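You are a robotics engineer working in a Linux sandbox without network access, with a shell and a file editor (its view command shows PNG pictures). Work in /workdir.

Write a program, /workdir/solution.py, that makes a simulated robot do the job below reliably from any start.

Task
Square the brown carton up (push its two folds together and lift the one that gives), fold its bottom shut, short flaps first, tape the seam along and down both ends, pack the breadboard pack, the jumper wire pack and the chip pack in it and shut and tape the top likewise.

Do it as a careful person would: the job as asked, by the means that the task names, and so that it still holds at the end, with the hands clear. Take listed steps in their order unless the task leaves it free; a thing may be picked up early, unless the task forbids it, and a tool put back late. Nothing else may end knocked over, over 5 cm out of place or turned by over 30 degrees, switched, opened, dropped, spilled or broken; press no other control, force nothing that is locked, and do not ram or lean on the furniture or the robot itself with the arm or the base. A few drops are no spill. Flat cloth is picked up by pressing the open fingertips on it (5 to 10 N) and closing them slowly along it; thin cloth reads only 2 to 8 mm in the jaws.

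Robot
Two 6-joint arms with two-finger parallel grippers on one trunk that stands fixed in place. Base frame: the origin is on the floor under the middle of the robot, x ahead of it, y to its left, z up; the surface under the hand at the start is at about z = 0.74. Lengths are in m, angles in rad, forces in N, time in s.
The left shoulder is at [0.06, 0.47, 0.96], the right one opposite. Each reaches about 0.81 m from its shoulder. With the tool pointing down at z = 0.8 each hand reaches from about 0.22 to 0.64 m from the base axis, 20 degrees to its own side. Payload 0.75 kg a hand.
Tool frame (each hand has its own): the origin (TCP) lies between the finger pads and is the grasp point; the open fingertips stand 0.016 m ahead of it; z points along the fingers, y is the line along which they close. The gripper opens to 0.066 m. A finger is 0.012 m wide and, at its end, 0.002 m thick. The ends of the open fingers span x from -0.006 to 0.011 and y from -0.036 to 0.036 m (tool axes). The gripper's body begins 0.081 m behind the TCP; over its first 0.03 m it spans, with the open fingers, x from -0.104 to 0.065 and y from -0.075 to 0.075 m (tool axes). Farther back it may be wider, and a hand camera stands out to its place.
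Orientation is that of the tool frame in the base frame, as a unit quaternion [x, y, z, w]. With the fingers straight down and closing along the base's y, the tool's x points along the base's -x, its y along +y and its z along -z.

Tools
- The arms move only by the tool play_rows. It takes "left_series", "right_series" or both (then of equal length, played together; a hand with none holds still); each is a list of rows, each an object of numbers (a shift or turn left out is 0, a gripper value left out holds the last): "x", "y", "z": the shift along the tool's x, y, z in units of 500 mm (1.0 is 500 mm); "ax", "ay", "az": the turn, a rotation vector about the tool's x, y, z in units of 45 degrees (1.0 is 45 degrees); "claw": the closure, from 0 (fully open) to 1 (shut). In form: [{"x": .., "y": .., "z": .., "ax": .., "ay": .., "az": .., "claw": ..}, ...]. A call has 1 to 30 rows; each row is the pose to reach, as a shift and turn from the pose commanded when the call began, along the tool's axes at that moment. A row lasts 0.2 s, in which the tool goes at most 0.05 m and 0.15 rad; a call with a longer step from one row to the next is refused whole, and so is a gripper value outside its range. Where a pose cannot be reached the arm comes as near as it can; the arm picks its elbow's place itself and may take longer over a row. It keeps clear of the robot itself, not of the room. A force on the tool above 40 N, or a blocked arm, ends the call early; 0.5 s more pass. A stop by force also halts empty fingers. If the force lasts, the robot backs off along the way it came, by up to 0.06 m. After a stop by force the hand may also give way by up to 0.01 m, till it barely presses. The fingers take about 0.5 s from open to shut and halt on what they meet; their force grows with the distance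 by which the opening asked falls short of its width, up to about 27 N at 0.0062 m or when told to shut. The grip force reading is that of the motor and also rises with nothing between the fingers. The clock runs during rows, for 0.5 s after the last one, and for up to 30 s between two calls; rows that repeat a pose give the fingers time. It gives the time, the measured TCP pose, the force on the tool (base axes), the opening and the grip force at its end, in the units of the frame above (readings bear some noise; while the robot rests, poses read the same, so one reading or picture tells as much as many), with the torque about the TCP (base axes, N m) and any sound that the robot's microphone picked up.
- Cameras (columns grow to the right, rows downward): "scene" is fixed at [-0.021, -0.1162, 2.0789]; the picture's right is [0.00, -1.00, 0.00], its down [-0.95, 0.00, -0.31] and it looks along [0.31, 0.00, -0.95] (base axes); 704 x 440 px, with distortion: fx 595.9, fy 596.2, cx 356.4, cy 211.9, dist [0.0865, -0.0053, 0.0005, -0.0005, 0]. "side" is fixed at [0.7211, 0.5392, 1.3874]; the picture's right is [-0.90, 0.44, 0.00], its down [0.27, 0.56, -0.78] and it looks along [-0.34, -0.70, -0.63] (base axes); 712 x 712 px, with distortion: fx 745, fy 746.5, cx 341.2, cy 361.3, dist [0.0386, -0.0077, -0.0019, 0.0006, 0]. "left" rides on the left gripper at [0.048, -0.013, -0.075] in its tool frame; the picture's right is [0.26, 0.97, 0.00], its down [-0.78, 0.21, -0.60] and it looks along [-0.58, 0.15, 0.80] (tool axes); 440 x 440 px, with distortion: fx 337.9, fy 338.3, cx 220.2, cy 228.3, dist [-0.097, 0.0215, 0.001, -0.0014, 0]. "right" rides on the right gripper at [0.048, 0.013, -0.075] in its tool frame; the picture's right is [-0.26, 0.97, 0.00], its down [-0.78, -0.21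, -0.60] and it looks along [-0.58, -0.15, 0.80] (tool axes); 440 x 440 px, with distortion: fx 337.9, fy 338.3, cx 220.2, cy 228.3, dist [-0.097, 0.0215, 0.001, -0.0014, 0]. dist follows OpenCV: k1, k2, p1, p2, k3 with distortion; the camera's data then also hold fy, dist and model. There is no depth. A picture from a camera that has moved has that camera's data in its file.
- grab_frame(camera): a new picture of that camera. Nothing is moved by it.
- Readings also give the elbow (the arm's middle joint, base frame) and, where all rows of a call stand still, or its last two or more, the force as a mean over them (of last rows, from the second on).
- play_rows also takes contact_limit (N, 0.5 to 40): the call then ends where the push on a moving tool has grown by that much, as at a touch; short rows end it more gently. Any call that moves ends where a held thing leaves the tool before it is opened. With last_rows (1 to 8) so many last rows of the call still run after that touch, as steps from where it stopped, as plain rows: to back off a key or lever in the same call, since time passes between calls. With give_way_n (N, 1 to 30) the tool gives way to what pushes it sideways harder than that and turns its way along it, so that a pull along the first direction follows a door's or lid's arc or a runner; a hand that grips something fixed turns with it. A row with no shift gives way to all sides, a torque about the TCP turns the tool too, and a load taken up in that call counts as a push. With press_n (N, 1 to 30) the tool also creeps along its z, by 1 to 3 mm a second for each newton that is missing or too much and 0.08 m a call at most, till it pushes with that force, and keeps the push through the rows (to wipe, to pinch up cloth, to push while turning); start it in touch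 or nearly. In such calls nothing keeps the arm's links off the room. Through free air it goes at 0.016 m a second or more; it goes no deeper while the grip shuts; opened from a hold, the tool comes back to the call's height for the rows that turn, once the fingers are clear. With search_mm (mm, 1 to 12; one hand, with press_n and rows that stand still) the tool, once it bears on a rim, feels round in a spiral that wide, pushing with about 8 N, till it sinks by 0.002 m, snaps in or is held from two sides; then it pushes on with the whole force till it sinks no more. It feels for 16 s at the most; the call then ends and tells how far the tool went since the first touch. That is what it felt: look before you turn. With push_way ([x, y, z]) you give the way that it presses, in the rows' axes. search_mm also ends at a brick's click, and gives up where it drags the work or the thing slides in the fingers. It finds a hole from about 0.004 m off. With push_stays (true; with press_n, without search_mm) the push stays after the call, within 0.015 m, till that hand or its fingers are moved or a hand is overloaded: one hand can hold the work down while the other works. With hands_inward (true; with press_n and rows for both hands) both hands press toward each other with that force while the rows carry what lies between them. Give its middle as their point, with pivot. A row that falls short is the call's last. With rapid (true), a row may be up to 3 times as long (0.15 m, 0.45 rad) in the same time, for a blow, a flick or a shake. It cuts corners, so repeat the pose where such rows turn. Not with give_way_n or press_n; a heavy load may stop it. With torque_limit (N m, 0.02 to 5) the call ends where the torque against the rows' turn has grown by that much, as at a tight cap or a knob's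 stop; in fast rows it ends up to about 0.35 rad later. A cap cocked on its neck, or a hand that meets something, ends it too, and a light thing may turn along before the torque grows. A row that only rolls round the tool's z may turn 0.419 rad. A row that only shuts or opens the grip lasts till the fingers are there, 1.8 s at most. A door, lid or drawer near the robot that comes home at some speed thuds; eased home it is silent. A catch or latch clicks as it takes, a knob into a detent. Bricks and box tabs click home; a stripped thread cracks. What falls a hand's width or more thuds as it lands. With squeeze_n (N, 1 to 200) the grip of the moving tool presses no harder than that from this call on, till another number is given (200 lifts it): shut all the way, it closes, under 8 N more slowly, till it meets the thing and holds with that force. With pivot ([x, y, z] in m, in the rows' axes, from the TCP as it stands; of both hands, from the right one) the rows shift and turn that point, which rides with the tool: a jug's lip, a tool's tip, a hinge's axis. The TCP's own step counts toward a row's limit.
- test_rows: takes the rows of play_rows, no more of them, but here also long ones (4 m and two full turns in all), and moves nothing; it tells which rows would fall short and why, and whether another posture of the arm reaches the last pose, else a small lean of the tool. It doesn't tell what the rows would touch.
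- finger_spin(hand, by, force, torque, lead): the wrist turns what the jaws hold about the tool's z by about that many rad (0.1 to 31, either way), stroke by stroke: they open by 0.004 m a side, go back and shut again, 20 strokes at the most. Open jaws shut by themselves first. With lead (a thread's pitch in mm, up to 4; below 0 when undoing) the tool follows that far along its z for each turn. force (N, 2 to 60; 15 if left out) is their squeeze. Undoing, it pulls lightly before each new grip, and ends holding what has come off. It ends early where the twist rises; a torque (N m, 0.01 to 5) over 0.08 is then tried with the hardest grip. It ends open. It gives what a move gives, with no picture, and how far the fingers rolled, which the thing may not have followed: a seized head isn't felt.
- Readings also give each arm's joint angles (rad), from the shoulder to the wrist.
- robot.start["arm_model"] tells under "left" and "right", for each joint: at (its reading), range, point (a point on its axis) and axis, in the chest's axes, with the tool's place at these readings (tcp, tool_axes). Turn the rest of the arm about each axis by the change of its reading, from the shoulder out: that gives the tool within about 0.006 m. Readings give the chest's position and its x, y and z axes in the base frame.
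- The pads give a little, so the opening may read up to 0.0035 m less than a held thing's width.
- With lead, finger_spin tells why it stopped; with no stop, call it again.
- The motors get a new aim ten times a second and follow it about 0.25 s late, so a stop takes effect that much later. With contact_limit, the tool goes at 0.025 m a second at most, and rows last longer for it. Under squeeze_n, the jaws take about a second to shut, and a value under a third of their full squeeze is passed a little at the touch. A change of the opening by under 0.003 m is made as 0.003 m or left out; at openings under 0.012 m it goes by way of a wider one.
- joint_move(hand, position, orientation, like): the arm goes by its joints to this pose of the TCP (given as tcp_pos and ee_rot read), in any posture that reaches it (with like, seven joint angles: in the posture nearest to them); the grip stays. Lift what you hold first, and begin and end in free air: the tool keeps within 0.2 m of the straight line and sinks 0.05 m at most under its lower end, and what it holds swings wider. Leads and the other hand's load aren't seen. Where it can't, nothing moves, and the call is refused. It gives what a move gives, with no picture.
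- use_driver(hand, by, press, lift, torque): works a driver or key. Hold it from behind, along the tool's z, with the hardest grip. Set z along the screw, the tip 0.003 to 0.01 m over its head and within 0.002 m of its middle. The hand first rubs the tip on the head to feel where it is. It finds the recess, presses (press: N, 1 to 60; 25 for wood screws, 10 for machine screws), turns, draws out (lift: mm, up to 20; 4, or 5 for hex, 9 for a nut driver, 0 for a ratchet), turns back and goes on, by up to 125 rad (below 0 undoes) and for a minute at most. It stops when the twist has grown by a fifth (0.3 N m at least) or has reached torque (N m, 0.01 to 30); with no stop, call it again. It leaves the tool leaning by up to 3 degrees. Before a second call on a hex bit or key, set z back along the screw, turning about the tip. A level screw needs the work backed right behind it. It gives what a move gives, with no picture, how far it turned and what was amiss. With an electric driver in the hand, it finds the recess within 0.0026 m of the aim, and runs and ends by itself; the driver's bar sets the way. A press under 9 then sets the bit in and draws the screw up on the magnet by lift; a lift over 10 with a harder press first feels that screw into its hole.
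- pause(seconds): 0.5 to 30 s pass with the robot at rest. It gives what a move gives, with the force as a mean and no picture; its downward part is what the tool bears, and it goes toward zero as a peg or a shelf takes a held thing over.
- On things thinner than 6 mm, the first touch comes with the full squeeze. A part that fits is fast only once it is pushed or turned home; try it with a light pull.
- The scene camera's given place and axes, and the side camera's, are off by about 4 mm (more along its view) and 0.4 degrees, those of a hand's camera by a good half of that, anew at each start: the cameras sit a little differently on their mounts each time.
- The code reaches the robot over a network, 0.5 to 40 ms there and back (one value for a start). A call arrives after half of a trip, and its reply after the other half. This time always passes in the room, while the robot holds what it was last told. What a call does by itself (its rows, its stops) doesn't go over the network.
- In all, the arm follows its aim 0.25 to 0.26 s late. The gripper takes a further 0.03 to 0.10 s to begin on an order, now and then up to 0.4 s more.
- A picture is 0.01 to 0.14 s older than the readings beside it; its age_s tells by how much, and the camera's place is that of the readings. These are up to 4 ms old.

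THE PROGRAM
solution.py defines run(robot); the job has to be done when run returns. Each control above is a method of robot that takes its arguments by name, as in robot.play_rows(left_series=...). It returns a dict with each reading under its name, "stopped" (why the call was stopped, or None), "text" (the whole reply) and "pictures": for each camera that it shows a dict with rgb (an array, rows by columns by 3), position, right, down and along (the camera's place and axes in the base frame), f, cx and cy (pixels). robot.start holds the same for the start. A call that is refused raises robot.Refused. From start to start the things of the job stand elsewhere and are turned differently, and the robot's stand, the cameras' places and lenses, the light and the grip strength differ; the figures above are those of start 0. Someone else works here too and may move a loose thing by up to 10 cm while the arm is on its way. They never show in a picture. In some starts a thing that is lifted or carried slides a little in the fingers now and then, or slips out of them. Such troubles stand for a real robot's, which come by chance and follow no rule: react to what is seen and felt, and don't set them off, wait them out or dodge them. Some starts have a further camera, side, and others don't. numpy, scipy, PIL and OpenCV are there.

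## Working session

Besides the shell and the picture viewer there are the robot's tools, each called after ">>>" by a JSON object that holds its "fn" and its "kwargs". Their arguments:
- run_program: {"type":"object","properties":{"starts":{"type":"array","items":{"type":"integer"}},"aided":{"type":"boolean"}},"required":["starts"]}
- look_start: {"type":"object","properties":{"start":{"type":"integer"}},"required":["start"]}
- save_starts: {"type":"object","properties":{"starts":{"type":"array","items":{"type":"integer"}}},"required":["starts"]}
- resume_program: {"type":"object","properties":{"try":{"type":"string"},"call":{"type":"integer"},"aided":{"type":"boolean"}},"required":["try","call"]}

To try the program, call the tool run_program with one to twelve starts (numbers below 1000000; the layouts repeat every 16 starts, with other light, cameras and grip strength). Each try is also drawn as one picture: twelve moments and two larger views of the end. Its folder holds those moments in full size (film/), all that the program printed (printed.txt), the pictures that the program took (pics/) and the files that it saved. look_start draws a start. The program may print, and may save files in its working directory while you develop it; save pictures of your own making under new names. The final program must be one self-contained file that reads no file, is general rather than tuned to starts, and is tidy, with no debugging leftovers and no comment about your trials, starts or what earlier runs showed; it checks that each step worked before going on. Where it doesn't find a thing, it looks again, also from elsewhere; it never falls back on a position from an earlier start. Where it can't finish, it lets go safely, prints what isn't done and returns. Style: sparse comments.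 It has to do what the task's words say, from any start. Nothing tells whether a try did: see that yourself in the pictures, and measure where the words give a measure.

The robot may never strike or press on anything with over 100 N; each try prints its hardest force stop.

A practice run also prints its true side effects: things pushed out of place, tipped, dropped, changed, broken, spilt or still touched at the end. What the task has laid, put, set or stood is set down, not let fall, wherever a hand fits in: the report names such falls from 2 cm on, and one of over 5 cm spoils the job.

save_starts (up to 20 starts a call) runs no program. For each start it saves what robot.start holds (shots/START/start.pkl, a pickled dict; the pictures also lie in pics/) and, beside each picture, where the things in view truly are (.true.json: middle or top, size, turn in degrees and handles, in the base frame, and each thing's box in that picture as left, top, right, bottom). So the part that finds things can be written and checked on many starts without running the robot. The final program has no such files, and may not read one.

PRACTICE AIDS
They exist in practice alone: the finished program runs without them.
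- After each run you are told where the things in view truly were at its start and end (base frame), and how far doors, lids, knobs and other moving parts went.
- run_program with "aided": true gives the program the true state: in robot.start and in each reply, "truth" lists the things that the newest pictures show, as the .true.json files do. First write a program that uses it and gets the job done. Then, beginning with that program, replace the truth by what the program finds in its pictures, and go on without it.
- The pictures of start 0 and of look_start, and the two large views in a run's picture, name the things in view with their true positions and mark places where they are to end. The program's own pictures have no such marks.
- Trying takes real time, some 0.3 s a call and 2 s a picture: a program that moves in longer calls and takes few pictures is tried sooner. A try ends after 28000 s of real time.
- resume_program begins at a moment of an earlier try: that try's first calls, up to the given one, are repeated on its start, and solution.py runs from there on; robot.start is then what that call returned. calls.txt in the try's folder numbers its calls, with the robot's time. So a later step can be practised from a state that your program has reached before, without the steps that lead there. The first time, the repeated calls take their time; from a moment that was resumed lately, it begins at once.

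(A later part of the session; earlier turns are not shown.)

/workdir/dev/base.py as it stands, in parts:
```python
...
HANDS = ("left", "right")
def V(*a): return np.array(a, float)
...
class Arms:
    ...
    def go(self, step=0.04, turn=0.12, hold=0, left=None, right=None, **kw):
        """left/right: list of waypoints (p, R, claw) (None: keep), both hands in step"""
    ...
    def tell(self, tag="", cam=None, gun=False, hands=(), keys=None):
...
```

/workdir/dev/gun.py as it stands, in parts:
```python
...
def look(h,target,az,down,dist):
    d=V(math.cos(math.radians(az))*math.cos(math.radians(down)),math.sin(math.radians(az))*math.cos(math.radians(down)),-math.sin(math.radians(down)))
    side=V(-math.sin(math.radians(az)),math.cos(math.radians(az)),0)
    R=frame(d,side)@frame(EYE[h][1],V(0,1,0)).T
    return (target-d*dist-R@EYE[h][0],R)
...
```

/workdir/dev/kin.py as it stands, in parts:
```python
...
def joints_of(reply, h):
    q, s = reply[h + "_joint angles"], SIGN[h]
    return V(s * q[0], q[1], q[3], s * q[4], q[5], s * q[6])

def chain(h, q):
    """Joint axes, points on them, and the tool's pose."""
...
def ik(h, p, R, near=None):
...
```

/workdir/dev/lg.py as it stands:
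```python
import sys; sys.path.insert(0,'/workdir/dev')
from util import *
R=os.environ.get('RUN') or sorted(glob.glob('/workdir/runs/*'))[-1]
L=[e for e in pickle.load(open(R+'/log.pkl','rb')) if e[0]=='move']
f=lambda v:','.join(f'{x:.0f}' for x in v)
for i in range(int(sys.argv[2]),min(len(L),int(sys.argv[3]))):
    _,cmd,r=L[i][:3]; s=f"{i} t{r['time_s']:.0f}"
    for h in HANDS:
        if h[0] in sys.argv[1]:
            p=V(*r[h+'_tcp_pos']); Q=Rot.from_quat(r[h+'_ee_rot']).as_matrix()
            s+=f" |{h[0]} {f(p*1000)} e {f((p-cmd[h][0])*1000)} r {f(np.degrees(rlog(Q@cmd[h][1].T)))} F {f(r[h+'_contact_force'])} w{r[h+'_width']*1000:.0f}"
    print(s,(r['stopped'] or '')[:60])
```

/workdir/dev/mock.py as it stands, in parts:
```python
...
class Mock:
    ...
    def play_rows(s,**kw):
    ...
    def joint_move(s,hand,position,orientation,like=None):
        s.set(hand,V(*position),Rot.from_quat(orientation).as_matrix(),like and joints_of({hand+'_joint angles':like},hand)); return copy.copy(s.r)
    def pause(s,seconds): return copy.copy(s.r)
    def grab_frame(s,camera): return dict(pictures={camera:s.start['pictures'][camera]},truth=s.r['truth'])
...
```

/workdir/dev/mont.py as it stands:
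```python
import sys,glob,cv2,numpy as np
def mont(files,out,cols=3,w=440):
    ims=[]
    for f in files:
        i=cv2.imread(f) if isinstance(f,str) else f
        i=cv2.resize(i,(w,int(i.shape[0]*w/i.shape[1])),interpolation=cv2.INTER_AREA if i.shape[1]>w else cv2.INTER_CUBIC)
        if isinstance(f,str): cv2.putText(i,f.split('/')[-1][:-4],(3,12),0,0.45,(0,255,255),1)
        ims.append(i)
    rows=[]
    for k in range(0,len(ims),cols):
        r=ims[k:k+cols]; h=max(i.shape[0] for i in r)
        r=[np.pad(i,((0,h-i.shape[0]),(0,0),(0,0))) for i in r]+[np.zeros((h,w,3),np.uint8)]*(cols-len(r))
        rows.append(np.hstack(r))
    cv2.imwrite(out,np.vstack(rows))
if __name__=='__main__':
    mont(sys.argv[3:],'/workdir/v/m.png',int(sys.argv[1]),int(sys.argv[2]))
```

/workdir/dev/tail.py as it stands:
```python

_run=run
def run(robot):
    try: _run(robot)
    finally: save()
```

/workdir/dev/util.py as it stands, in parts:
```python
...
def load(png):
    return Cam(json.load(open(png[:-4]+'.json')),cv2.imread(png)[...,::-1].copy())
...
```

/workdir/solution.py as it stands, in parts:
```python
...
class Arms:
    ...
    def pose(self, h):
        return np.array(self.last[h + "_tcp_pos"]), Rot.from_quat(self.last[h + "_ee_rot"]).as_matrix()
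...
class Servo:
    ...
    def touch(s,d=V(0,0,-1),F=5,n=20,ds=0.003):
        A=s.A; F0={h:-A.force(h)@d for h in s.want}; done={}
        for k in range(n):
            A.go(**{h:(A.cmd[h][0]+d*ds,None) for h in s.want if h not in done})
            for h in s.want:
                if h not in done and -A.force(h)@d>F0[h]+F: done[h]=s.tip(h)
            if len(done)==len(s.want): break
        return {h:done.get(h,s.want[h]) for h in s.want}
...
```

View /workdir/start0/pics/000_side.png

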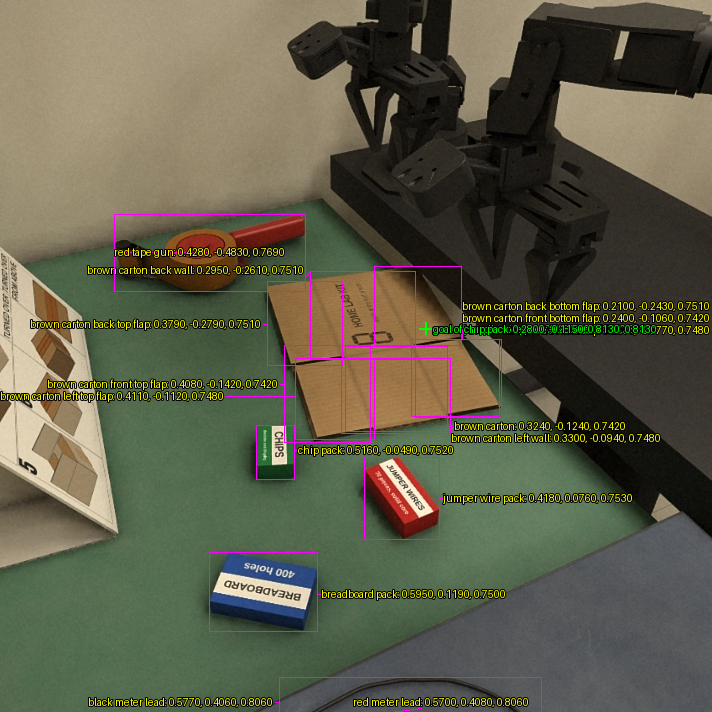

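View /workdir/start0/pics/000_scene.png

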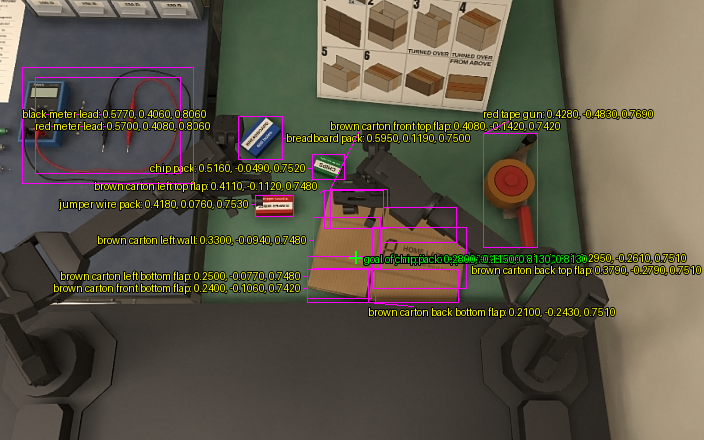

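View /workdir/v/lay.png

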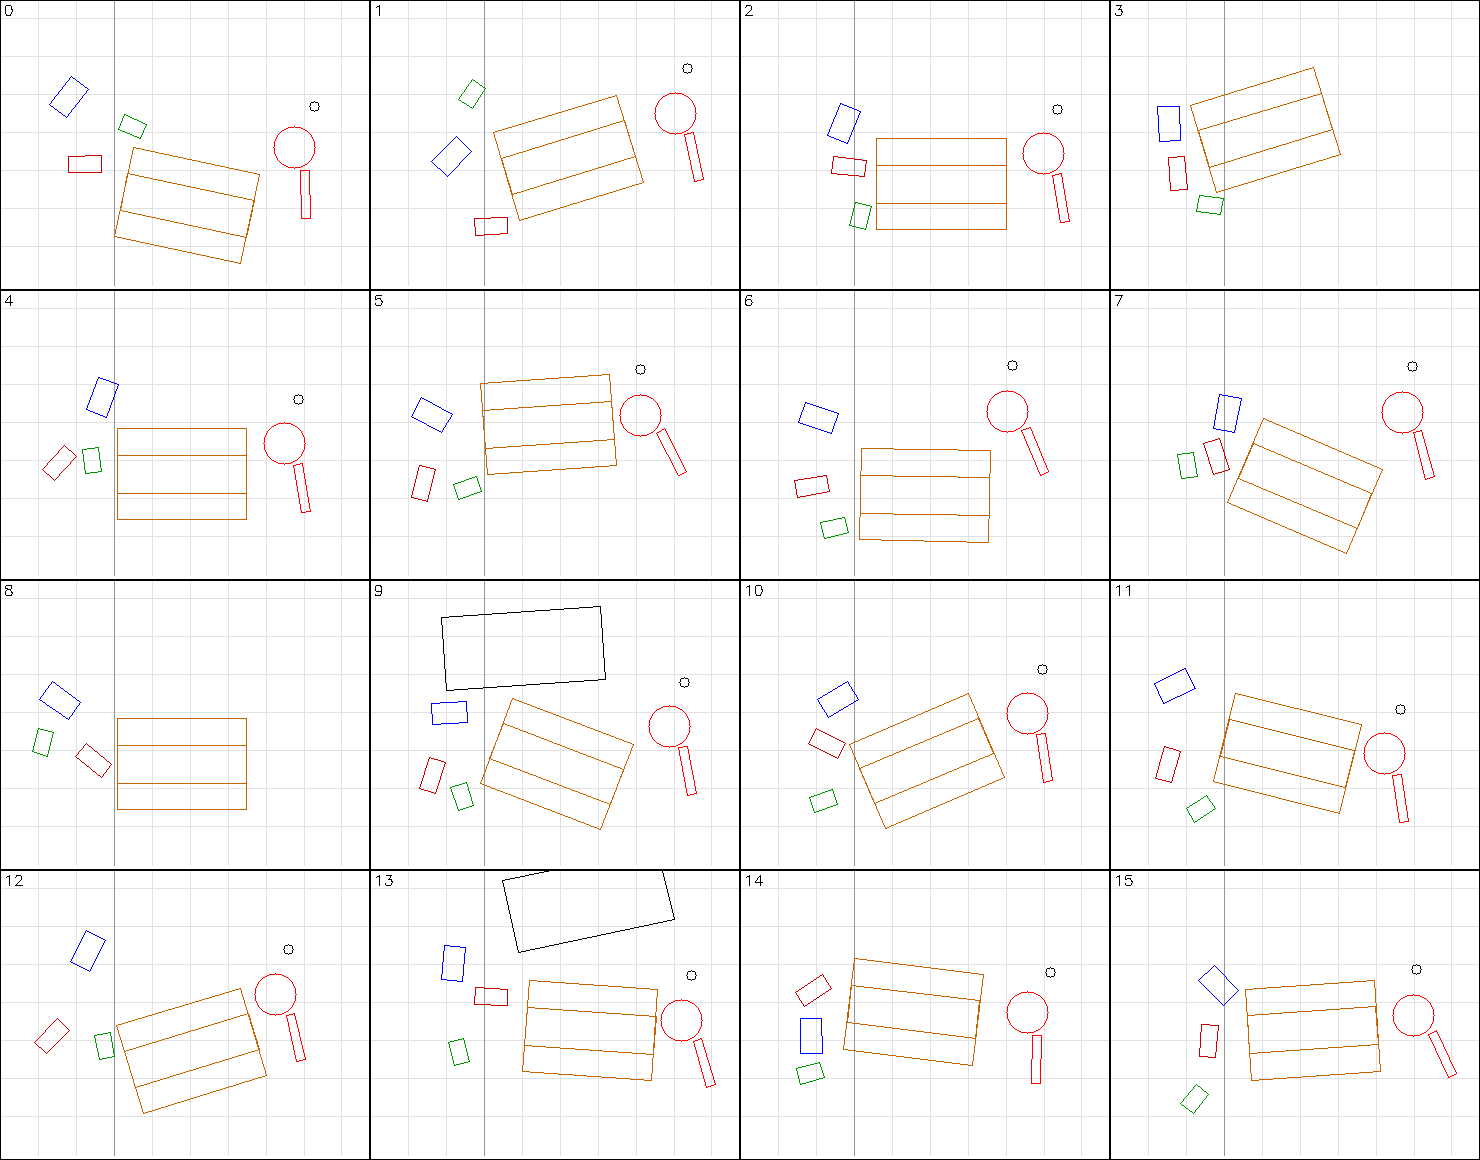

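```bash
cd /workdir && ls runs/024_start6 runs/024_start6/pics runs/024_start6/film; head -12 runs/024_start6/calls.txt | cut -c1-200; wc -l runs/024_start6/calls.txt; grep -n grab runs/024_start6/calls.txt | cut -c1-100; cat runs/024_start6/printed.txt | cut -c1-900; python3 - <<'E'
import pickle
s=pickle.load(open('shots/0/start.pkl','rb'))
print(s.keys()); print(s['text'][:600])
E
```

```text
runs/024_start6:
calls.txt
film
film.png
log.pkl
pics
printed.txt
solution.py

runs/024_start6/film:
00_0s.png
01_8s.png
02_21s.png
03_34s.png
04_45s.png
05_56s.png
06_61s.png
07_72s.png
08_83s.png
09_94s.png
10_106s.png
11_128s.png

runs/024_start6/pics:
000_left.json
000_left.png
000_right.json
000_right.png
000_scene.json
000_scene.png
000_side.json
000_side.png
003_scene.json
003_scene.png
004_side.json
004_side.png
025_scene.json
025_scene.png
091_side.json
091_side.png
100_side.json
100_side.png
110_side.json
110_side.png
116_side.json
116_side.png
119_side.json
119_side.png
1 1.4 s joint_move
2 2.6 s joint_move
3 2.7 s grab_frame
4 2.7 s grab_frame
5 5.7 s play_rows
6 6.5 s play_rows
7 8.4 s play_rows
8 9.2 s play_rows
9 11.1 s play_rows
10 15.7 s play_rows
11 16.6 s play_rows
12 18.0 s play_rows
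101 runs/024_start6/calls.txt
3:3 2.7 s grab_frame
4:4 2.7 s grab_frame
21:21 34.0 s grab_frame
78:78 85.2 s grab_frame
86:86 92.8 s grab_frame
94:94 101.8 s grab_frame
99:99 107.8 s grab_frame
101:101 128.4 s grab_frame
STOP stopped in row 1 (left hand): the force on the tool passed its limit at 40 
739,744
<moved> lw=2 | 360,-120,742 y-91 t0 | L e 11,12,96 F -4,10,8 | R e -2,-10,-6 F -3,-8,1 
<pop> lw=16 | 364,-117,742 y-92 t0 | L e 34,18,100 F 3,8,10 | R e 3,-22,-12 F -1,-13,-1 
25:25/0(-11,2) 30:29/0(-11,2) 35:34/0(-9,1) 40:39/0(-7,0) 45:44/0(-6,-1) 50:50/0(-6,1) 55:56/0(-6,2) 60:62/0(-7,4) 65:67/0(-6,7) 70:73/1(-4,4) 75:72/1(-3,2) 80:78/6(-4,6) 85:84/13(-4,6) 90:90/19(-4,6) 95:94/24(-4,4) 100:99/29(-4,6) 105:100/32(-5,10) 110:108/38(-10,20) 115:112/45(-14,30) STOP stopped in row 3 (right hand): the force on the tool passed its limit at 48
120:110/44(-2,1) 125:114/50(-10,16) 120:110/45(-10,18) 115:109/35(-8,18) 110:108/33(-8,22) 105:107/28(-7,22) 100:103/17(-4,25) 95:97/7(-5,28) 90:90/0(-10,34) 85:91/0(-2,33) STOP stopped in row 2 (right hand): the force on the tool passed its limit at 47
80:89/0(-3,5) free:62/0(1,-1) <later> lw=62 | 354,-124,742 y-90 t0 
dict_keys(['stopped', 'text', 'time_s', 'left_tcp_pos', 'left_ee_rot', 'left_contact_force', 'left_torque', 'left_width', 'left_grip_force', 'left_joint angles', 'left_elbow', 'right_tcp_pos', 'right_ee_rot', 'right_contact_force', 'right_torque', 'right_width', 'right_grip_force', 'right_joint angles', 'right_elbow', 'chest position', 'chest axes', 'pictures', 'arm_model'])
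time_s: 0.0
left_tcp_pos: [0.3366, 0.1067, 1.0278]
left_ee_rot: [0.003, 1.0, 0.006, -0.004]
left_contact_force: [-0.3, -1.1, 0.8]
left_torque: [0.03, -0.02, -0.01]
left_width: 0.066
left_grip_force: 0.2
left_joint angles: [0.92, 0.353, 0.0, 1.196, 0.0, 1.609, 0.915]
left_elbow: [0.1571, 0.3432, 1.2209]
right_tcp_pos: [0.3174, -0.1546, 1.0427]
right_ee_rot: [-0.001, 1.0, -0.006, -0.004]
right_contact_force: [-0.1, 0.1, -0.4]
right_torque: [-0.01, -0.01, 0.03]
right_width: 0.066
right_grip_force: 0.3
right_joint angles: [0.887, 0.173, 0.0, 1.408, -0.002, 1.576, 0.885]
right_elbow: [0.129, -0.385
```

```bash
cd /workdir && sed -n '90,101p' runs/024_start6/calls.txt && cat > dev/x.py <<'E'
def run(robot):
    A = Arms(robot)
    A.tell('0','side',hands=HANDS)
    for k in range(3): A.last=robot.pause(seconds=30); A.tell('hold',hands=HANDS)
    A.go(left=(A.cmd['left'][0]+V(0,0.03,0.02),None),right=(A.cmd['right'][0]+V(0,-0.06,0.03),None),step=0.01); A.tell('free','side')
    r=robot.test_rows(left_series=[dict(z=0.1)]); print(r['text'][:500], r.keys())
    print(A.last['text'][:900])
E
./mk dev/base.py dev/kin.py dev/x.py dev/tail.py
```

```text
90 97.9 s play_rows
91 99.3 s play_rows
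92 100.6 s play_rows
93 101.8 s play_rows
94 101.8 s grab_frame
95 102.8 s play_rows
96 103.8 s play_rows
97 105.6 s play_rows
98 107.7 s play_rows
99 107.8 s grab_frame
100 128.3 s pause
101 128.4 s grab_frame
```

>>> {"fn": "resume_program", "kwargs": {"try": "024_start6", "call": 93, "aided": true}}

```text
start 6: the program ran to its end; ended at 174 s after 7 calls; force stops 3, the hardest at 48 N; side effects: none; picture: runs/025_start6/film.png
truly, at the start (base frame, m): brown carton middle [0.311, -0.117, 0.742], turned -91.0 degrees; breadboard pack middle [0.513, 0.094, 0.75], turned -108.0 degrees; brown carton inside top [0.267, -0.116, 0.813], turned -91.0 degrees; jumper wire pack middle [0.334, 0.111, 0.753], turned 100.0 degrees; chip pack middle [0.224, 0.051, 0.752], turned 103.0 degrees; brown carton back wall middle [0.308, -0.257, 0.751], turned to 178.0 degrees (shut 90.0, open 0.0); brown carton back top flap middle [0.395, -0.259, 0.751], turned to 0.0 degrees (shut 90.0, open 0.0); brown carton back bottom flap middle [0.222, -0.255, 0.751], turned to 0.0 degrees (shut 90.0, open 0.0); brown carton front top flap middle [0.398, -0.119, 0.742], turned to 0.0 degrees (shut 90.0, open 0.0); brown carton left wall middle [0.312, -0.087, 0.748], turned to 2.0 degrees (shut 90.0, open 0.0); brown carton left top flap middle [0.394, -0.089, 0.748], turned to 0.0 degrees (shut 90.0, open 0.0); brown carton front bottom flap middle [0.225, -0.115, 0.742], turned to 0.0 degrees (shut 90.0, open 0.0); brown carton left bottom flap middle [0.23, -0.085, 0.748], turned to 0.0 degrees (shut 90.0, open 0.0); red tape gun middle [0.502, -0.425, 0.769], turned 23.0 degrees; red meter lead middle [0.57, 0.408, 0.806]; black meter lead middle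 [0.577, 0.406, 0.806]
truly, at the end (base frame, m): brown carton middle [0.356, -0.124, 0.742], turned -90.0 degrees; breadboard pack middle [0.513, 0.094, 0.75], turned -108.0 degrees; jumper wire pack middle [0.416, 0.043, 0.753], turned 105.0 degrees; chip pack middle [0.224, 0.051, 0.752], turned 103.0 degrees; brown carton left wall middle [0.356, -0.056, 0.806], turned to 61.7 degrees (shut 90.0, open 0.0); brown carton back wall middle [0.356, -0.191, 0.869], turned to 118.3 degrees (shut 90.0, open 0.0); brown carton left bottom flap middle [0.273, -0.056, 0.806], turned to 0.0 degrees (shut 90.0, open 0.0); brown carton left top flap middle [0.438, -0.056, 0.806], turned to 0.0 degrees (shut 90.0, open 0.0); brown carton back top flap middle [0.442, -0.19, 0.869], turned to 0.0 degrees (shut 90.0, open 0.0); brown carton back bottom flap middle [0.27, -0.191, 0.869], turned to 0.0 degrees (shut 90.0, open 0.0); brown carton right wall middle [0.356, -0.259, 0.804], turned to 61.7 degrees (shut 90.0, open 0.0); brown carton right top flap middle [0.439, -0.259, 0.804], turned to -0.0 degrees (shut 90.0, open 0.0); brown carton right bottom flap middle [0.274, -0.26, 0.804], turned to -0.0 degrees (shut 90.0, open 0.0); brown carton front bottom flap middle [0.27, -0.125, 0.742], turned to 0.3 degrees (shut 90.0, open 0.0); brown carton front top flap middle [0.442, -0.124, 0.742], turned to 0.6 degrees (shut 90.0, open 0.0); red tape gun middle [0.502, -0.425, 0.769], turned 23.0 degrees
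truly, parts that move: brown carton back wall turns from 90 (shut) to 0 (open) degrees: 178 at the start, 65.7 to 178 on the way, 118.3 at the end; brown carton back top flap turns from 90 (shut) to 0 (open) degrees: 0 at the start, 0 to 0 on the way, 0 at the end; brown carton back bottom flap turns from 90 (shut) to 0 (open) degrees: 0 at the start, 0 to 0 on the way, 0 at the end; brown carton front top flap turns from 90 (shut) to 0 (open) degrees: 0 at the start, 0 to 0.6 on the way, 0.6 at the end; brown carton left wall turns from 90 (shut) to 0 (open) degrees: 2 at the start, 2 to 114.3 on the way, 61.7 at the end; brown carton left top flap turns from 90 (shut) to 0 (open) degrees: 0 at the start, 0 to 0 on the way, 0 at the end; brown carton front bottom flap turns from 90 (shut) to 0 (open) degrees: 0 at the start, 0 to 0.3 on the way, 0.3 at the end; brown carton left bottom flap turns from 90 (shut) to 0 (open) degrees: 0 at the start, 0 to 0 on the way, 0 at the end
<0> lw=90 | 354,-124,742 y-90 t0 | L e 0,0,0 F -5,18,9 | R e 0,0,0 F -7,-10,35 
<hold> lw=90 | 354,-124,742 y-90 t0 | L e -0,1,0 F -4,3,5 | R e 1,1,1 F -2,-3,8 
<hold> lw=90 | 356,-124,742 y-90 t0 | L e 0,0,0 F -2,3,2 | R e 2,0,2 F 0,-1,2 
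<hold> lw=90 | 356,-124,742 y-90 t0 | L e 0,0,0 F -1,3,2 | R e 2,0,2 F 0,0,3 
<free> lw=62 | 356,-124,742 y-90 t0 
every row is in reach dict_keys(['stopped', 'text', 'every row is in reach', 'truth', 'pictures'])
time_s: 174.1
left_tcp_pos: [0.3516, 0.0191, 0.7597]
left_ee_rot: [0.004, 0.942, -0.336, -0.018]
left_contact_force: [2.7, -0.8, -1.5]
left_torque: [0.01, -0.08, 0.04]
left_width: 0.0
left_grip_force: 18.4
left_joint angles: [0.826, 0.738, 0.0, 1.695, 1.213, 0.508, -0.222]
left_elbow: [0.227, 0.2891, 1.1418]
right_tcp_pos: [0.3608, -0.2604, 0.9467]
right_ee_rot: [0.023, 0.958, 0.287, -0.001]
right_contact_force: [2.3, 1.5, -0.9]
right_torque: [0.01, -0.06, -0.06]
right_width: 0.0661
right_grip_force: 0.1
right_joint angles: [0.321, -0.019, 0.0, 2.105, 0.684, 0.963, -0.007]
right_elbow: [0.1109, -0.4531, 1.2612]
left joints allow a turn about the tool's z of: [2.793, -3.316]
right joints allow a turn about the tool's z of: [2.967, -2.967]
chest position: [-0.0001, -0.0, 0.9602]
chest axes: [[1.0, 0.0, 0.0], [0.0, 1.0, 0.0], [0.0, 0.0, 1.0]]
stops so far: 3, the hardest at 48 N
```

```bash
cd /workdir && RUN=runs/024_start6 python3 dev/lg.py l 0 16; python3 dev/mont.py 2 700 runs/024_start6/film/01_8s.png runs/024_start6/film/02_21s.png; ls v/m.png
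```

```text
0 t6 |l 331,117,817 e -3,6,-6 r 1,1,0 F -2,2,-0 w66 
1 t6 |l 333,113,820 e -3,5,-7 r 1,1,0 F -0,2,1 w66 
2 t8 |l 336,108,761 e -0,2,-2 r 1,0,0 F 0,-0,2 w66 
3 t9 |l 335,110,758 e -1,2,-3 r 1,0,0 F 1,-1,1 w66 
4 t11 |l 334,110,758 e -2,2,-4 r 1,0,0 F 0,1,1 w0 
5 t16 |l 360,360,816 e -1,-0,-0 r 0,0,-0 F 0,1,2 w0 
6 t17 |l 360,380,816 e 0,20,0 r 2,1,1 F -1,1,1 w49 stopped in row 1 (left hand): the force on the tool passed i
7 t18 |l 359,362,942 e -1,2,-8 r 1,1,0 F 0,-0,-2 w49 
8 t21 |l 227,54,819 e 3,3,-3 r 1,-0,0 F -1,2,0 w66 
9 t22 |l 226,53,820 e 4,4,-4 r 1,-1,0 F 0,1,-1 w66 
10 t23 |l 226,53,818 e 5,5,58 r 1,-1,0 F -1,2,2 w66 
11 t23 |l 226,53,818 e 6,6,95 r 1,-1,0 F -0,2,1 w66 
12 t25 |l 226,52,818 e 6,6,95 r 1,-1,0 F -0,1,2 w0 
13 t31 |l 363,461,919 e 3,1,104 r 0,-1,0 F 0,-0,1 w0 
14 t33 |l 362,461,917 e 2,1,102 r 0,-1,0 F -1,0,-1 w66 
15 t34 |l 361,461,1043 e 1,1,93 r 0,1,0 F 1,0,-1 w66 
v/m.png
```

View /workdir/v/m.png

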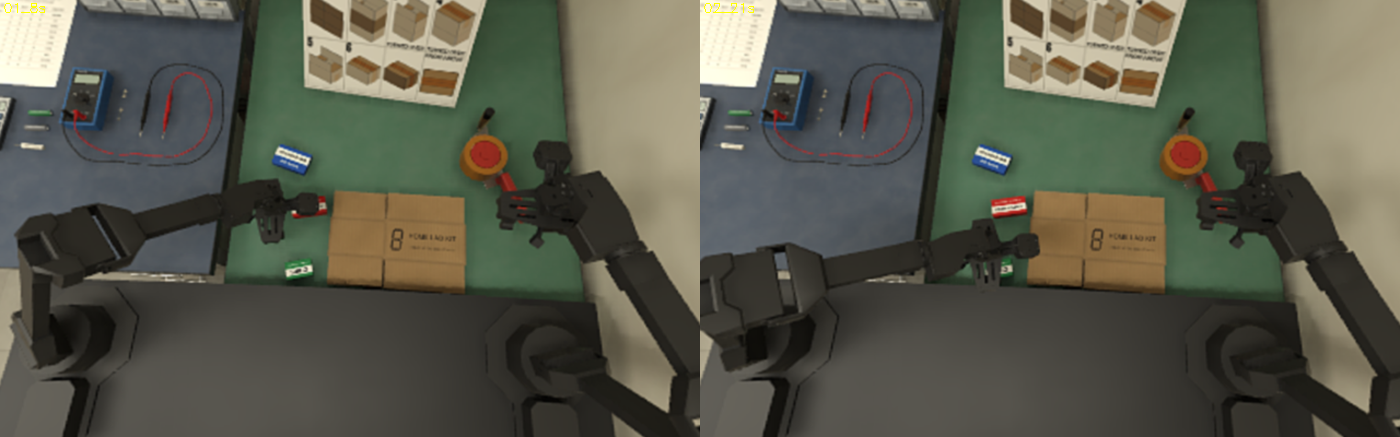

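```bash
cd /workdir
cat > dev/fit.py <<'E'
import sys; sys.path.insert(0,'/workdir/dev')
from util import *
def rows(R):
    L=[e for e in pickle.load(open(R+'/log.pkl','rb')) if e[0]=='move']
    out={h:[] for h in HANDS}; prev={}
    for _,cmd,r in [e[:3] for e in L]:
        for h in HANDS:
            q=joints_of(r,h); p=V(*r[h+'_tcp_pos']); Q=Rot.from_quat(r[h+'_ee_rot']).as_matrix()
            qm=ik(h,p,Q,q); qc=ik(h,*cmd[h],q)
            if qm is None or qc is None or r['stopped']: prev.pop(h,None); continue
            ax,pt,tp,_=chain(h,qm)
            J=np.vstack([np.cross(ax,tp-pt).T,ax.T])
            tau=-J.T@np.r_[r[h+'_contact_force'],r[h+'_torque']]
            if h in prev and np.abs(qc-prev[h][0]).max()>1e-4 and np.abs(qc-qm).max()<0.3: out[h].append(np.r_[qc-qm,tau,qm-prev[h][1],qm])
            prev[h]=(qc,qm)
    return {h:np.array(v) for h,v in out.items()}
if __name__=='__main__':
  for R in sorted(glob.glob('runs/*'))[2:]:
    if not os.path.exists(R+'/log.pkl'): continue
    try: D=rows(R)
    except Exception as e: print(R,e); continue
    for h,d in D.items():
        if len(d)<25: continue
        s=''
        for j in range(6):
            X=np.c_[d[:,j],np.ones(len(d))]; c=np.linalg.lstsq(X,d[:,6+j],rcond=None)[0]; res=d[:,6+j]-X@c
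            s+=f' | {c[0]:.0f} {c[1]:+.2f} ({res.std():.2f})'
        print(R[5:],h[0],len(d),s)
E
python3 dev/fit.py
```

```text
017_start4 r 26  | 81 +0.16 (0.48) | 45 -0.29 (1.13) | 105 +0.28 (0.77) | 24 +0.00 (0.32) | 13 +0.16 (0.48) | 8 +0.03 (0.07)
018_start4 r 55  | 70 +0.05 (0.36) | 192 +2.78 (1.80) | 179 +1.21 (1.19) | 67 -0.58 (0.52) | 33 -0.21 (0.41) | 9 +0.03 (0.08)
021_start6 l 35  | 78 +0.30 (0.34) | 90 +1.74 (1.46) | 195 +0.37 (1.05) | 44 -0.08 (0.24) | 46 -0.35 (0.27) | 5 -0.01 (0.06)
021_start6 r 34  | 73 -0.09 (0.35) | 61 +0.70 (0.50) | 114 +0.19 (0.53) | 64 +0.01 (0.32) | 93 +0.30 (0.39) | 5 +0.02 (0.05)
022_start6 l 428  | 72 +0.05 (0.40) | 93 +0.91 (1.93) | 132 +0.57 (1.04) | 26 -0.25 (0.28) | 60 -0.56 (0.62) | 4 +0.02 (0.07)
022_start6 r 414  | 70 -0.16 (0.40) | 81 +0.24 (0.97) | 129 +0.00 (0.78) | 47 +0.29 (0.41) | 94 +0.01 (0.60) | 4 -0.02 (0.08)
023_start6 l 81  | 52 +0.16 (0.50) | 41 +1.37 (2.47) | 53 +0.45 (0.84) | 1 +0.05 (0.15) | -4 -0.14 (0.36) | 1 +0.00 (0.04)
023_start6 r 82  | 59 -0.13 (0.28) | 61 +0.40 (0.55) | 103 +0.32 (0.52) | 26 +0.14 (0.28) | 46 -0.06 (0.31) | 1 +0.00 (0.03)
024_start6 l 30  | 64 -0.05 (0.62) | 8 +0.60 (2.03) | -11 -0.89 (1.51) | -0 -0.34 (0.39) | 5 +0.17 (0.66) | -0 -0.00 (0.07)
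024_start6 r 64  | 58 +0.26 (0.28) | 148 +2.80 (1.38) | 207 +0.59 (1.37) | 58 -0.05 (0.47) | 73 +0.01 (0.42) | 4 +0.03 (0.05)
```

```bash
mkdir -p /workdir/p && cd /workdir && cat > p/a_geo.py <<'E'
import math

import cv2
import numpy as np
from scipy import ndimage
from scipy.optimize import least_squares, minimize
from scipy.spatial.transform import Rotation as Rot

HANDS = ("left", "right")
SIDE = {"left": 1.0, "right": -1.0}
TABLE = 0.74
DOWN = np.diag([-1.0, 1.0, -1.0])


def V(*a):
    return np.array(a, float)


X, Y, UP = V(1, 0, 0), V(0, 1, 0), V(0, 0, 1)


def unit(v):
    return np.asarray(v, float) / np.linalg.norm(v)


def rv(v):
    return Rot.from_rotvec(v).as_matrix()


def rlog(R):
    return Rot.from_matrix(R).as_rotvec()


def turn(axis, a):
    c, s = math.cos(a), math.sin(a)
    if axis == 0:
        return np.array([[1, 0, 0], [0, c, -s], [0, s, c]])
    if axis == 1:
        return np.array([[c, 0, s], [0, 1, 0], [-s, 0, c]])
    return np.array([[c, -s, 0], [s, c, 0], [0, 0, 1]])


def Rx(deg):
    return turn(0, math.radians(deg))


def Ry(deg):
    return turn(1, math.radians(deg))


def Rz(deg):
    return turn(2, math.radians(deg))


def cos(deg):
    return math.cos(math.radians(deg))


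def sin(deg):
    return math.sin(math.radians(deg))


def frame(z, y):
    z = unit(z)
    y = unit(y - z * np.dot(y, z))
    return np.column_stack([np.cross(y, z), y, z])


def leaning(h, tilt):
    """The hand points down and leans out to its own side."""
    return Rx(-SIDE[h] * tilt) @ DOWN


# Arm kinematics

SHOULDER = {"left": V(0.06, 0.47, 0.96), "right": V(0.06, -0.47, 0.96)}
UPPER, BENT, FORE, HAND = math.hypot(0.3, 0.06), math.atan2(0.06, 0.3), 0.3, 0.2
LIMITS = np.array([[-3.05, 3.05], [-1.81, 1.22], [0.04, 3.1], [-3.05, 3.05], [-1.83, 2.19], [-3.05, 3.05]])
TOOL0 = np.array([[0, 0, 1.0], [0, 1, 0], [-1, 0, 0]])


def joints_of(reply, h):
    q, s = reply[h + "_joint angles"], -SIDE[h]
    return V(s * q[0], q[1], q[3], s * q[4], q[5], s * q[6])


def chain(h, q):
    """The joints' axes, points on them, and the tool's pose."""
    R1 = turn(2, q[0])
    elbow = SHOULDER[h] + R1 @ turn(1, q[1]) @ V(0.06, 0, 0.3)
    R3 = R1 @ turn(1, q[1] + q[2] - math.pi / 2)
    wrist = elbow + R3[:, 0] * FORE
    R4 = R3 @ turn(0, q[3])
    R = R4 @ turn(1, q[4]) @ turn(0, q[5]) @ TOOL0
    axes = np.array([UP, R1[:, 1], R1[:, 1], R3[:, 0], R4[:, 1], R[:, 2]])
    points = np.array([SHOULDER[h], SHOULDER[h], elbow, wrist, wrist, wrist])
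    return axes, points, wrist + R[:, 2] * HAND, R


def fk(h, q):
    return chain(h, q)[2:]


def ik(h, p, R, near=None):
    w = p - R[:, 2] * HAND - SHOULDER[h]
    r, d = math.hypot(w[0], w[1]), np.linalg.norm(w)
    if not 0.1 < d < UPPER + FORE - 1e-4:
        return None
    q1 = math.atan2(w[1], w[0])
    q2 = math.atan2(r, w[2]) - math.acos((UPPER ** 2 + d * d - FORE ** 2) / (2 * UPPER * d)) - BENT
    q3 = math.acos((d * d - UPPER ** 2 - FORE ** 2) / (2 * UPPER * FORE)) + BENT
    M = (turn(2, q1) @ turn(1, q2 + q3 - math.pi / 2)).T @ R @ TOOL0.T
    both = [V(q1, q2, q3, math.atan2(s * M[1, 0], -s * M[2, 0]), s * math.acos(np.clip(M[0, 0], -1, 1)),
              math.atan2(s * M[0, 1], s * M[0, 2])) for s in (1, -1)]
    return both[0] if near is None else min(both, key=lambda q: np.abs(q - near).sum())


def margin(q):
    return -9.0 if q is None else float(min((q - LIMITS[:, 0]).min(), (LIMITS[:, 1] - q).min()))


E
cat > p/b_arms.py <<'E'
class Trouble(Exception):
    pass


class Arm:
    """What one arm is to do: `at` is where its point `tip` (tool axes) belongs, `R` its turn.
    The command leads that aim by `lead` and `twist`, which make up for sag and set the push."""

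    def __init__(self, side, reply):
        self.side = side
        self.read(reply)
        self.cmd = (self.tcp, self.axes)
        self.tip, self.at, self.R = np.zeros(3), self.tcp, self.axes
        self.lead, self.twist = np.zeros(3), np.zeros(3)

    def read(self, reply):
        h = self.side
        self.tcp = V(*reply[h + "_tcp_pos"])
        self.axes = Rot.from_quat(reply[h + "_ee_rot"]).as_matrix()
        self.push = -V(*reply[h + "_contact_force"])
        self.width = reply[h + "_width"]
        self.q = joints_of(reply, h)

    @property
    def pos(self):
        return self.tcp + self.axes @ self.tip

    def use(self, tip):
        self.at = self.at + self.R @ (tip - self.tip)
        self.lead = self.lead + (rv(self.twist) - np.eye(3)) @ self.R @ (tip - self.tip)
        self.tip = tip

    def command(self, at, R):
        R = rv(self.twist) @ R
        return at + self.lead - R @ self.tip, R

    def trim(self, push=None, gain=0.7):
        """Correct the lead by the last reading; along `push` (N) go by the force instead."""
        miss = self.at - self.pos
        if push is not None:
            way = unit(push)
            soft = 0.0009 + 0.0011 * (1 - way[2] ** 2)
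            miss += way * (np.clip((np.linalg.norm(push) - self.push @ way) * soft, -0.012, 0.012) - miss @ way)
        self.lead = self.lead + gain * miss
        self.twist = self.twist + gain * rlog(self.R @ self.axes.T)

    def relax(self):
        self.at, self.R = self.pos, self.axes
        self.lead, self.twist = np.zeros(3), np.zeros(3)


class Arms:
    def __init__(self, robot):
        self.robot = robot
        self.arm = {h: Arm(h, robot.start) for h in HANDS}
        self.left, self.right = self.arm["left"], self.arm["right"]

    def take(self, reply):
        self.reply = reply
        for a in self.arm.values():
            a.read(reply)

    def play(self, paths, **options):
        """paths: hand -> one (position, axes, claw) for each row. False if the robot stopped."""
        for h, path in paths.items():
            q = self.arm[h].q
            for p, R, _ in path:
                last, q = q, ik(h, p, R, q)
                if margin(q) < 0.01 or np.abs(q - last).max() > 0.9:
                    raise Trouble(f"the {h} arm cannot reach {np.round(p, 3)}")
        n = max(map(len, paths.values()))
        for i in range(0, n, 30):
            series = {}
            for h, path in paths.items():
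                p0, R0 = self.arm[h].cmd
                rows = series[h + "_series"] = []
                for k in range(i, min(i + 30, n)):
                    p, R, claw = path[min(k, len(path) - 1)]
                    step = np.r_[R0.T @ (p - p0) / 0.5, rlog(R0.T @ R) / (math.pi / 4)]
                    rows.append(dict(zip(("x", "y", "z", "ax", "ay", "az"), map(float, step))))
                    if claw is not None:
                        rows[-1]["claw"] = float(claw)
                self.arm[h].cmd = (p, R)
            self.take(self.robot.play_rows(**series, **options))
            if self.reply["stopped"]:
                for h in paths:
                    self.arm[h].cmd = (self.arm[h].tcp, self.arm[h].axes)
                    self.arm[h].relax()
                return False
        return True

    def go(self, ways, step=0.04, hold=0, **options):
        """ways: hand -> waypoint or list of them, each (place, axes, claw); None keeps. Hands go in step."""
        ways = {h: w if isinstance(w, list) else [w] for h, w in ways.items()}
        paths = {h: [] for h in ways}
        last = {h: self.arm[h].cmd for h in ways}
        for k in range(max(map(len, ways.values()))):
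            legs, n = {}, 1
            for h, way in ways.items():
                a = self.arm[h]
                at, R, claw = (*way[min(k, len(way) - 1)], None, None, None)[:3]
                a.at, a.R = a.at if at is None else at, a.R if R is None else R
                (p0, R0), (p1, R1) = last[h], a.command(a.at, a.R)
                legs[h] = (p0 + R0 @ a.tip, p1 + R1 @ a.tip, R0, rlog(R0.T @ R1), claw)
                far = max(np.linalg.norm(p1 - p0), np.linalg.norm(legs[h][1] - legs[h][0]))
                n = max(n, math.ceil(far / step), math.ceil(np.linalg.norm(legs[h][3]) / min(0.12, 6 * step)))
                last[h] = (p1, R1)
            for h, (t0, t1, R0, spin, claw) in legs.items():
                for s in np.arange(1, n + 1) / n:
                    R = R0 @ rv(spin * s)
                    paths[h].append((t0 + (t1 - t0) * s - R @ self.arm[h].tip, R, claw))
        return self.play({h: path + path[-1:] * hold for h, path in paths.items()}, **options)

    def steer(self, ways, push=None, step=0.02, gain=0.7, **options):
        """Like go, after a correction by the last reading."""
        for h in ways:
            self.arm[h].trim((push or {}).get(h), gain)
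        return self.go(ways, step, **options)

    def settle(self, hands=HANDS, within=0.0015, push=None, tries=5):
        push = push or {}
        for _ in range(tries):
            off = []
            for h in hands:
                a = self.arm[h]
                miss = a.at - a.pos
                if h in push:
                    way = unit(push[h])
                    miss += way * ((np.linalg.norm(push[h]) - a.push @ way) * 0.0008 - miss @ way)
                off.append(np.linalg.norm(miss))
            if max(off) < within:
                return
            self.steer({h: () for h in hands}, push)

    def feel(self, hands, way=-UP, force=5.0, far=0.04, step=0.003):
        """Creep on till each hand bears on something; gives the places, None for no touch."""
        rest = {h: self.arm[h].push @ way for h in hands}
        found = {}
        for _ in range(math.ceil(far / step)):
            self.go({h: (self.arm[h].at + way * step,) for h in hands if h not in found})
            found.update({h: self.arm[h].pos for h in hands if h not in found and self.arm[h].push @ way > rest[h] + force})
            if len(found) == len(hands):
                break
        return {h: found.get(h) for h in hands}

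    def swing(self, goals):
        """Go by the joints through free air. goals: hand -> (place, axes, claw)."""
        spans, n = {}, 1
        for h, goal in goals.items():
            a = self.arm[h]
            a.at, a.R, claw = (*goal, None)[:3]
            a.lead, a.twist = np.zeros(3), np.zeros(3)
            q0 = ik(h, *a.cmd, a.q)
            q1 = ik(h, *a.command(a.at, a.R), q0)
            if margin(q1) < 0.01:
                raise Trouble(f"the {h} arm cannot reach {np.round(a.at, 3)}")
            spans[h] = (q0, q1, claw)
            poses = [fk(h, q0 + (q1 - q0) * s) for s in np.linspace(0, 1, 21)]
            for (p0, R0), (p1, R1) in zip(poses, poses[1:]):
                n = max(n, math.ceil(20 * np.linalg.norm(p1 - p0) / 0.04), math.ceil(20 * np.linalg.norm(rlog(R0.T @ R1)) / 0.12))
        return self.play({h: [(*fk(h, q0 + (q1 - q0) * k / n), claw) for k in range(1, n + 1)]
                          for h, (q0, q1, claw) in spans.items()})

    def travel(self, h, p, R):
        """A joint move of the TCP, which also sets the commanded pose anew."""
        a, s = self.arm[h], -SIDE[h]
        q = ik(h, p, R)
        self.take(self.robot.joint_move(hand=h, position=list(map(float, p)),
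                                        orientation=list(map(float, Rot.from_matrix(R).as_quat())),
                                        like=list(map(float, (s * q[0], q[1], 0, q[2], s * q[3], q[4], s * q[5])))))
        a.cmd, a.tip, a.at, a.R = (p, R), np.zeros(3), p, R
        a.lead, a.twist = np.zeros(3), np.zeros(3)


E
cat > p/z_dev.py <<'E'
import pickle as _pk, base64 as _b64, zlib as _z
np.set_printoptions(precision=4, suppress=True, linewidth=150)
LOG = []; MARKS = {}
def ff(v, k=1): return ','.join(f'{x*k:.0f}' for x in v)
class Spy:
    def __init__(s, robot, n=0): s.r = robot; s.start = robot.start; s.Refused = robot.Refused; s.n = n; s.truth = robot.start.get('truth', []); s.job = None; s.last = robot.start
    def __getattr__(s, name):
        def call(**kw):
            r = getattr(s.r, name)(**kw); s.n += 1
            if 'truth' in r: s.truth = r['truth']
            if name == 'grab_frame': LOG.append(('pic', s.n, kw['camera'], {k: v for k, v in s.last.items() if k not in ('pictures', 'text')}, r['pictures'][kw['camera']], r.get('truth')))
            elif name != 'test_rows':
                s.last = r
                LOG.append(('move', {h: s.job.arm[h].cmd for h in HANDS}, {k: v for k, v in r.items() if k != 'pictures'}, s.n, {h: (a.at, a.R, a.tip) for h, a in s.job.arm.items()}))
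                if r['stopped']: print(f'STOP@{s.n}', r['stopped'][:70])
                for l in r.get('text', '').split('\n'):
                    if l and not l.startswith(('time_s', 'left_', 'right_', 'left joints', 'right joints', 'chest', 'stops so', 'stopped')): print(f'NOTE@{s.n}', l[:140])
            return r
        return call
def truth(J, cam=None):
    if cam: J.robot.grab_frame(camera=cam)
    return {t['name'].replace('brown carton ', ''): t for t in J.robot.truth}
def tell(J, tag='', cam=None, hands=(), gun=False):
    T = truth(J, cam); s = f'<{tag}@{J.robot.n}> '
    for n, t in sorted(T.items()):
        k = ''.join(w[0] for w in n.split())
        if 'now' in t and (k == 'lw' or (k[-1] == 'f' and abs(t['now']) > 1.9) or (k == 'rw' and 'left wall' not in T)): s += f"{k}={t['now']:.0f} "
    for n in ('brown carton', 'red tape gun')[:1 + gun]:
        if n in T: s += f"| {ff(T[n]['centre'], 1000)} y{T[n].get('yaw'):.0f} t{T[n].get('tilt')} "
    for h in hands: a = J.arm[h]; s += f'| {h[0].upper()} {ff(a.pos, 1000)} e {ff(a.pos - a.at, 1000)} P {ff(a.push)} '
    print(s); return T
def mark(J, name):
    MARKS[name] = (J.robot.n, _pk.dumps({k: ({h: a.__dict__ for h, a in v.items()} if k == 'arm' else v) for k, v in J.__dict__.items() if k not in ('robot', 'left', 'right', 'reply')}))
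def devrun(robot, stages):
    spy = Spy(robot, RESUME[1] if RESUME else 0)
    if RESUME:
        J = Job.__new__(Job); J.__dict__.update(_pk.loads(_z.decompress(_b64.b64decode(RESUME[2])))); J.robot = spy
        for h in HANDS: a = Arm.__new__(Arm); a.__dict__.update(J.arm[h]); J.arm[h] = a; setattr(J, h, a)
        names = [s[0] for s in stages]; stages = stages[names.index(RESUME[0]):]
    else: J = Job(spy)
    spy.job = J
    try:
        for name, f in stages:
            mark(J, name); f(J)
        mark(J, 'end')
    finally:
        _pk.dump(LOG, open('log.pkl', 'wb')); _pk.dump(MARKS, open('marks.pkl', 'wb'))
E
cat > mk <<'E'
#!/usr/bin/env python3
# mk EXPERIMENT.py [RUN MARK [AS]]: build a dev solution.py, optionally resuming at a mark of a run
import sys,glob,pickle,base64,zlib
a=sys.argv[1:]; res=None
if len(a)>1:
    R=glob.glob(f'/workdir/runs/{int(a[1]):03d}_*')[0]; n,st=pickle.load(open(R+'/marks.pkl','rb'))[a[2]]
    res=(a[-1],n,base64.b64encode(zlib.compress(st)).decode()); print('resume',R.split('/')[-1],n)
s=''.join(open(f).read() for f in sorted(glob.glob('/workdir/p/*.py')))+f'RESUME={res!r}\n'+open(a[0]).read()
open('/workdir/solution.py','w').write(s)
E
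cat > dev/lg.py <<'E'
import sys; sys.path.insert(0,'/workdir/dev')
from util import *
R=os.environ.get('RUN') or sorted(glob.glob('/workdir/runs/*'))[-1]
f=lambda v:','.join(f'{x:.0f}' for x in v)
for e in pickle.load(open(R+'/log.pkl','rb')):
    if e[0]!='move' or not int(sys.argv[2])<=e[3]<=int(sys.argv[3]): continue
    _,cmd,r,n,aim=e; s=f"{n}"
    for h in HANDS:
        if h[0] in sys.argv[1]:
            p=V(*r[h+'_tcp_pos']); Q=Rot.from_quat(r[h+'_ee_rot']).as_matrix(); at,Ra,tip=aim[h]
            s+=f" |{h[0]} {f((p+Q@tip)*1000)} e {f((p+Q@tip-at)*1000)} r {f(np.degrees(rlog(Q@Ra.T)))} P {f(-V(*r[h+'_contact_force']))} w{r[h+'_width']*1000:.0f}"
    if 'c' in sys.argv[1]:
        for t in sorted(r.get('truth',[]),key=lambda t:t['name']):
            k=''.join(w[0] for w in t['name'].split()[2:])
            if t['name']=='brown carton': s+=f" |{f(V(*t['centre'])*1000)} y{t['yaw']:.0f} t{t['tilt']}"
            elif 'now' in t and (k=='lw' or (k[-1]=='f' and abs(t['now'])>1.9)): s+=f" {k}={t['now']:.0f}"
    print(s,(r['stopped'] or '')[:40])
E
cat > p/m_job.py <<'E'
LONG, SHORT, HIGH, FLAP, BOARD = 0.2, 0.14, 0.101, 0.07, 0.0037
REST = {"left": V(0.3, 0.25, 1.03), "right": V(0.3, -0.42, 1.03)}
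POINT = V(0, 0, 0.012)


class Job(Arms):
    def rest(self, hands=HANDS):
        for h in hands:
            self.arm[h].use(np.zeros(3))
        self.swing({h: (REST[h], DOWN) for h in hands})

    def pinch_folds(self, O, W):
        L, R = self.left, self.right
        ey = W[:, 1]
        L.use(V(0, -0.002, 0.012))
        R.use(V(0, -0.033, 0.012))
        self.swing({"left": (O + 0.118 * ey + 0.07 * UP, W @ leaning("left", 35), 1),
                    "right": (O - 0.258 * ey + 0.07 * UP, W @ leaning("right", 33), 0)})
        self.steer({h: (a.at - 0.053 * UP,) for h, a in self.arm.items()})
        self.steer({h: () for h in HANDS})
        floor = self.feel(HANDS)
        self.floor = {h: floor[h][2] for h in HANDS}
        for h, rise in (("left", 0.001), ("right", 0.008)):
            a = self.arm[h]
            high = floor[h][2] + rise
            a.lead[2] += a.at[2] - floor[h][2]
            a.at = V(*a.at[:2], high)
        for _ in range(3):
            self.steer({h: () for h in HANDS})
        for _ in range(5):
            self.steer({"left": (L.at - ey * 0.0038,), "right": (R.at + ey * 0.0034,)})
        for _ in range(15):
            if R.push @ ey > 7:
                break
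            self.steer({"left": (), "right": ()}, push={"right": ey * (R.push @ ey + 2.5)} if R.push @ ey > -2 else {"right": ey})

    def square(self, O, W):
        L, R = self.left, self.right
        ey = W[:, 1]
        self.pinch_folds(O, W)
        a0, c0 = L.pos, R.pos
        for _ in range(14):
            self.steer({"left": (), "right": (R.at + 0.005 * UP * (R.push @ ey > 9),)}, push={"right": ey * 13})
            if R.at[2] > TABLE + 0.045:
                break
        tell(self, "pop", hands=HANDS)
        R.lead = R.lead + R.at - R.pos
        R.at = R.pos
        b = V(*c0[:2], self.floor["right"] + 0.003) + ey * SHORT
        for th in range(25, 91, 5):
            k = np.clip((th - 45) / 45, 0, 1)
            shift = -ey * 0.07 * (th - 20) / 70
            self.steer({"left": (a0 + shift,),
                        "right": (b + shift + (SHORT - 0.012 * k) * (UP * sin(th) - ey * cos(th)), W @ leaning("right", 33 - 20 * k))})
        tell(self, "90", "side", hands=HANDS)
        b = b + shift
        self.settle(["right"], push={"right": -UP * 12})
        tell(self, "press", hands=HANDS)
        self.go({"left": (L.at + ey * 0.02 + UP * 0.01,)}, 0.01)
        self.go({"left": [(L.at + ey * 0.05 + UP * 0.05,), (L.at + ey * 0.12 + UP * 0.2,)]})
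        tell(self, "alone", "side", hands=["right"])
        top = R.pos[2]
        for _ in range(10):
            self.steer({"right": (R.at + ey * 0.01,)}, push={"right": -UP * 12})
            if R.pos[2] < top - 0.015:
                break
        tell(self, "over", hands=["right"])
        R.lead = R.lead + R.at - R.pos
        R.at = R.pos
        r = top - b[2]
        th0 = 180 - math.degrees(math.asin((R.pos[2] - b[2]) / r))
        b = R.pos - r * (UP * sin(th0) - ey * cos(th0))
        arc = lambda th: b + r * (UP * sin(th) - ey * cos(th))
        for th in np.linspace(th0, 160, 7)[1:]:
            self.steer({"right": (arc(th),)})
        self.steer({"right": ()})
        tell(self, "160", "side", hands=["right"])
        R.lead, R.twist = np.zeros(3), np.zeros(3)
        self.go({"right": [(arc(th) + (UP - ey) * 0.02 * (160 - th) / 70,) for th in range(150, 79, -10)] + [(arc(80) + UP * 0.1 - ey * 0.03,)]}, 0.012)
        self.rest()
        tell(self, "square", "side")


E
cat > dev/x.py <<'E'
def s_home(J):
    for h in HANDS: J.travel(h, REST[h], DOWN)
def s_square(J):
    t=truth(J,'scene')['brown carton']; J.square(V(*t['centre'][:2],TABLE),Rz(t['yaw']+90))
def run(robot): devrun(robot,[('home',s_home),('square',s_square)])
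E
./mk dev/x.py; sed -i 's/^m=Mock/SIGN={"left":-1,"right":1}\nm=Mock/' dev/mock.py; python3 dev/mock.py 6
```

```text
    mark(J, name); f(J)
                   ~^^^
  File "/workdir/solution.py", line 430, in s_square
    t=truth(J,'scene')['brown carton']; J.square(V(*t['centre'][:2],TABLE),Rz(t['yaw']+90))
                                        ~~~~~~~~^^^^^^^^^^^^^^^^^^^^^^^^^^^^^^^^^^^^^^^^^^^
  File "/workdir/solution.py", line 335, in square
    self.pinch_folds(O, W)
    ~~~~~~~~~~~~~~~~^^^^^^
  File "/workdir/solution.py", line 317, in pinch_folds
    self.floor = {h: floor[h][2] for h in HANDS}
                     ~~~~~~~~^^^
TypeError: 'NoneType' object is not subscriptable
```

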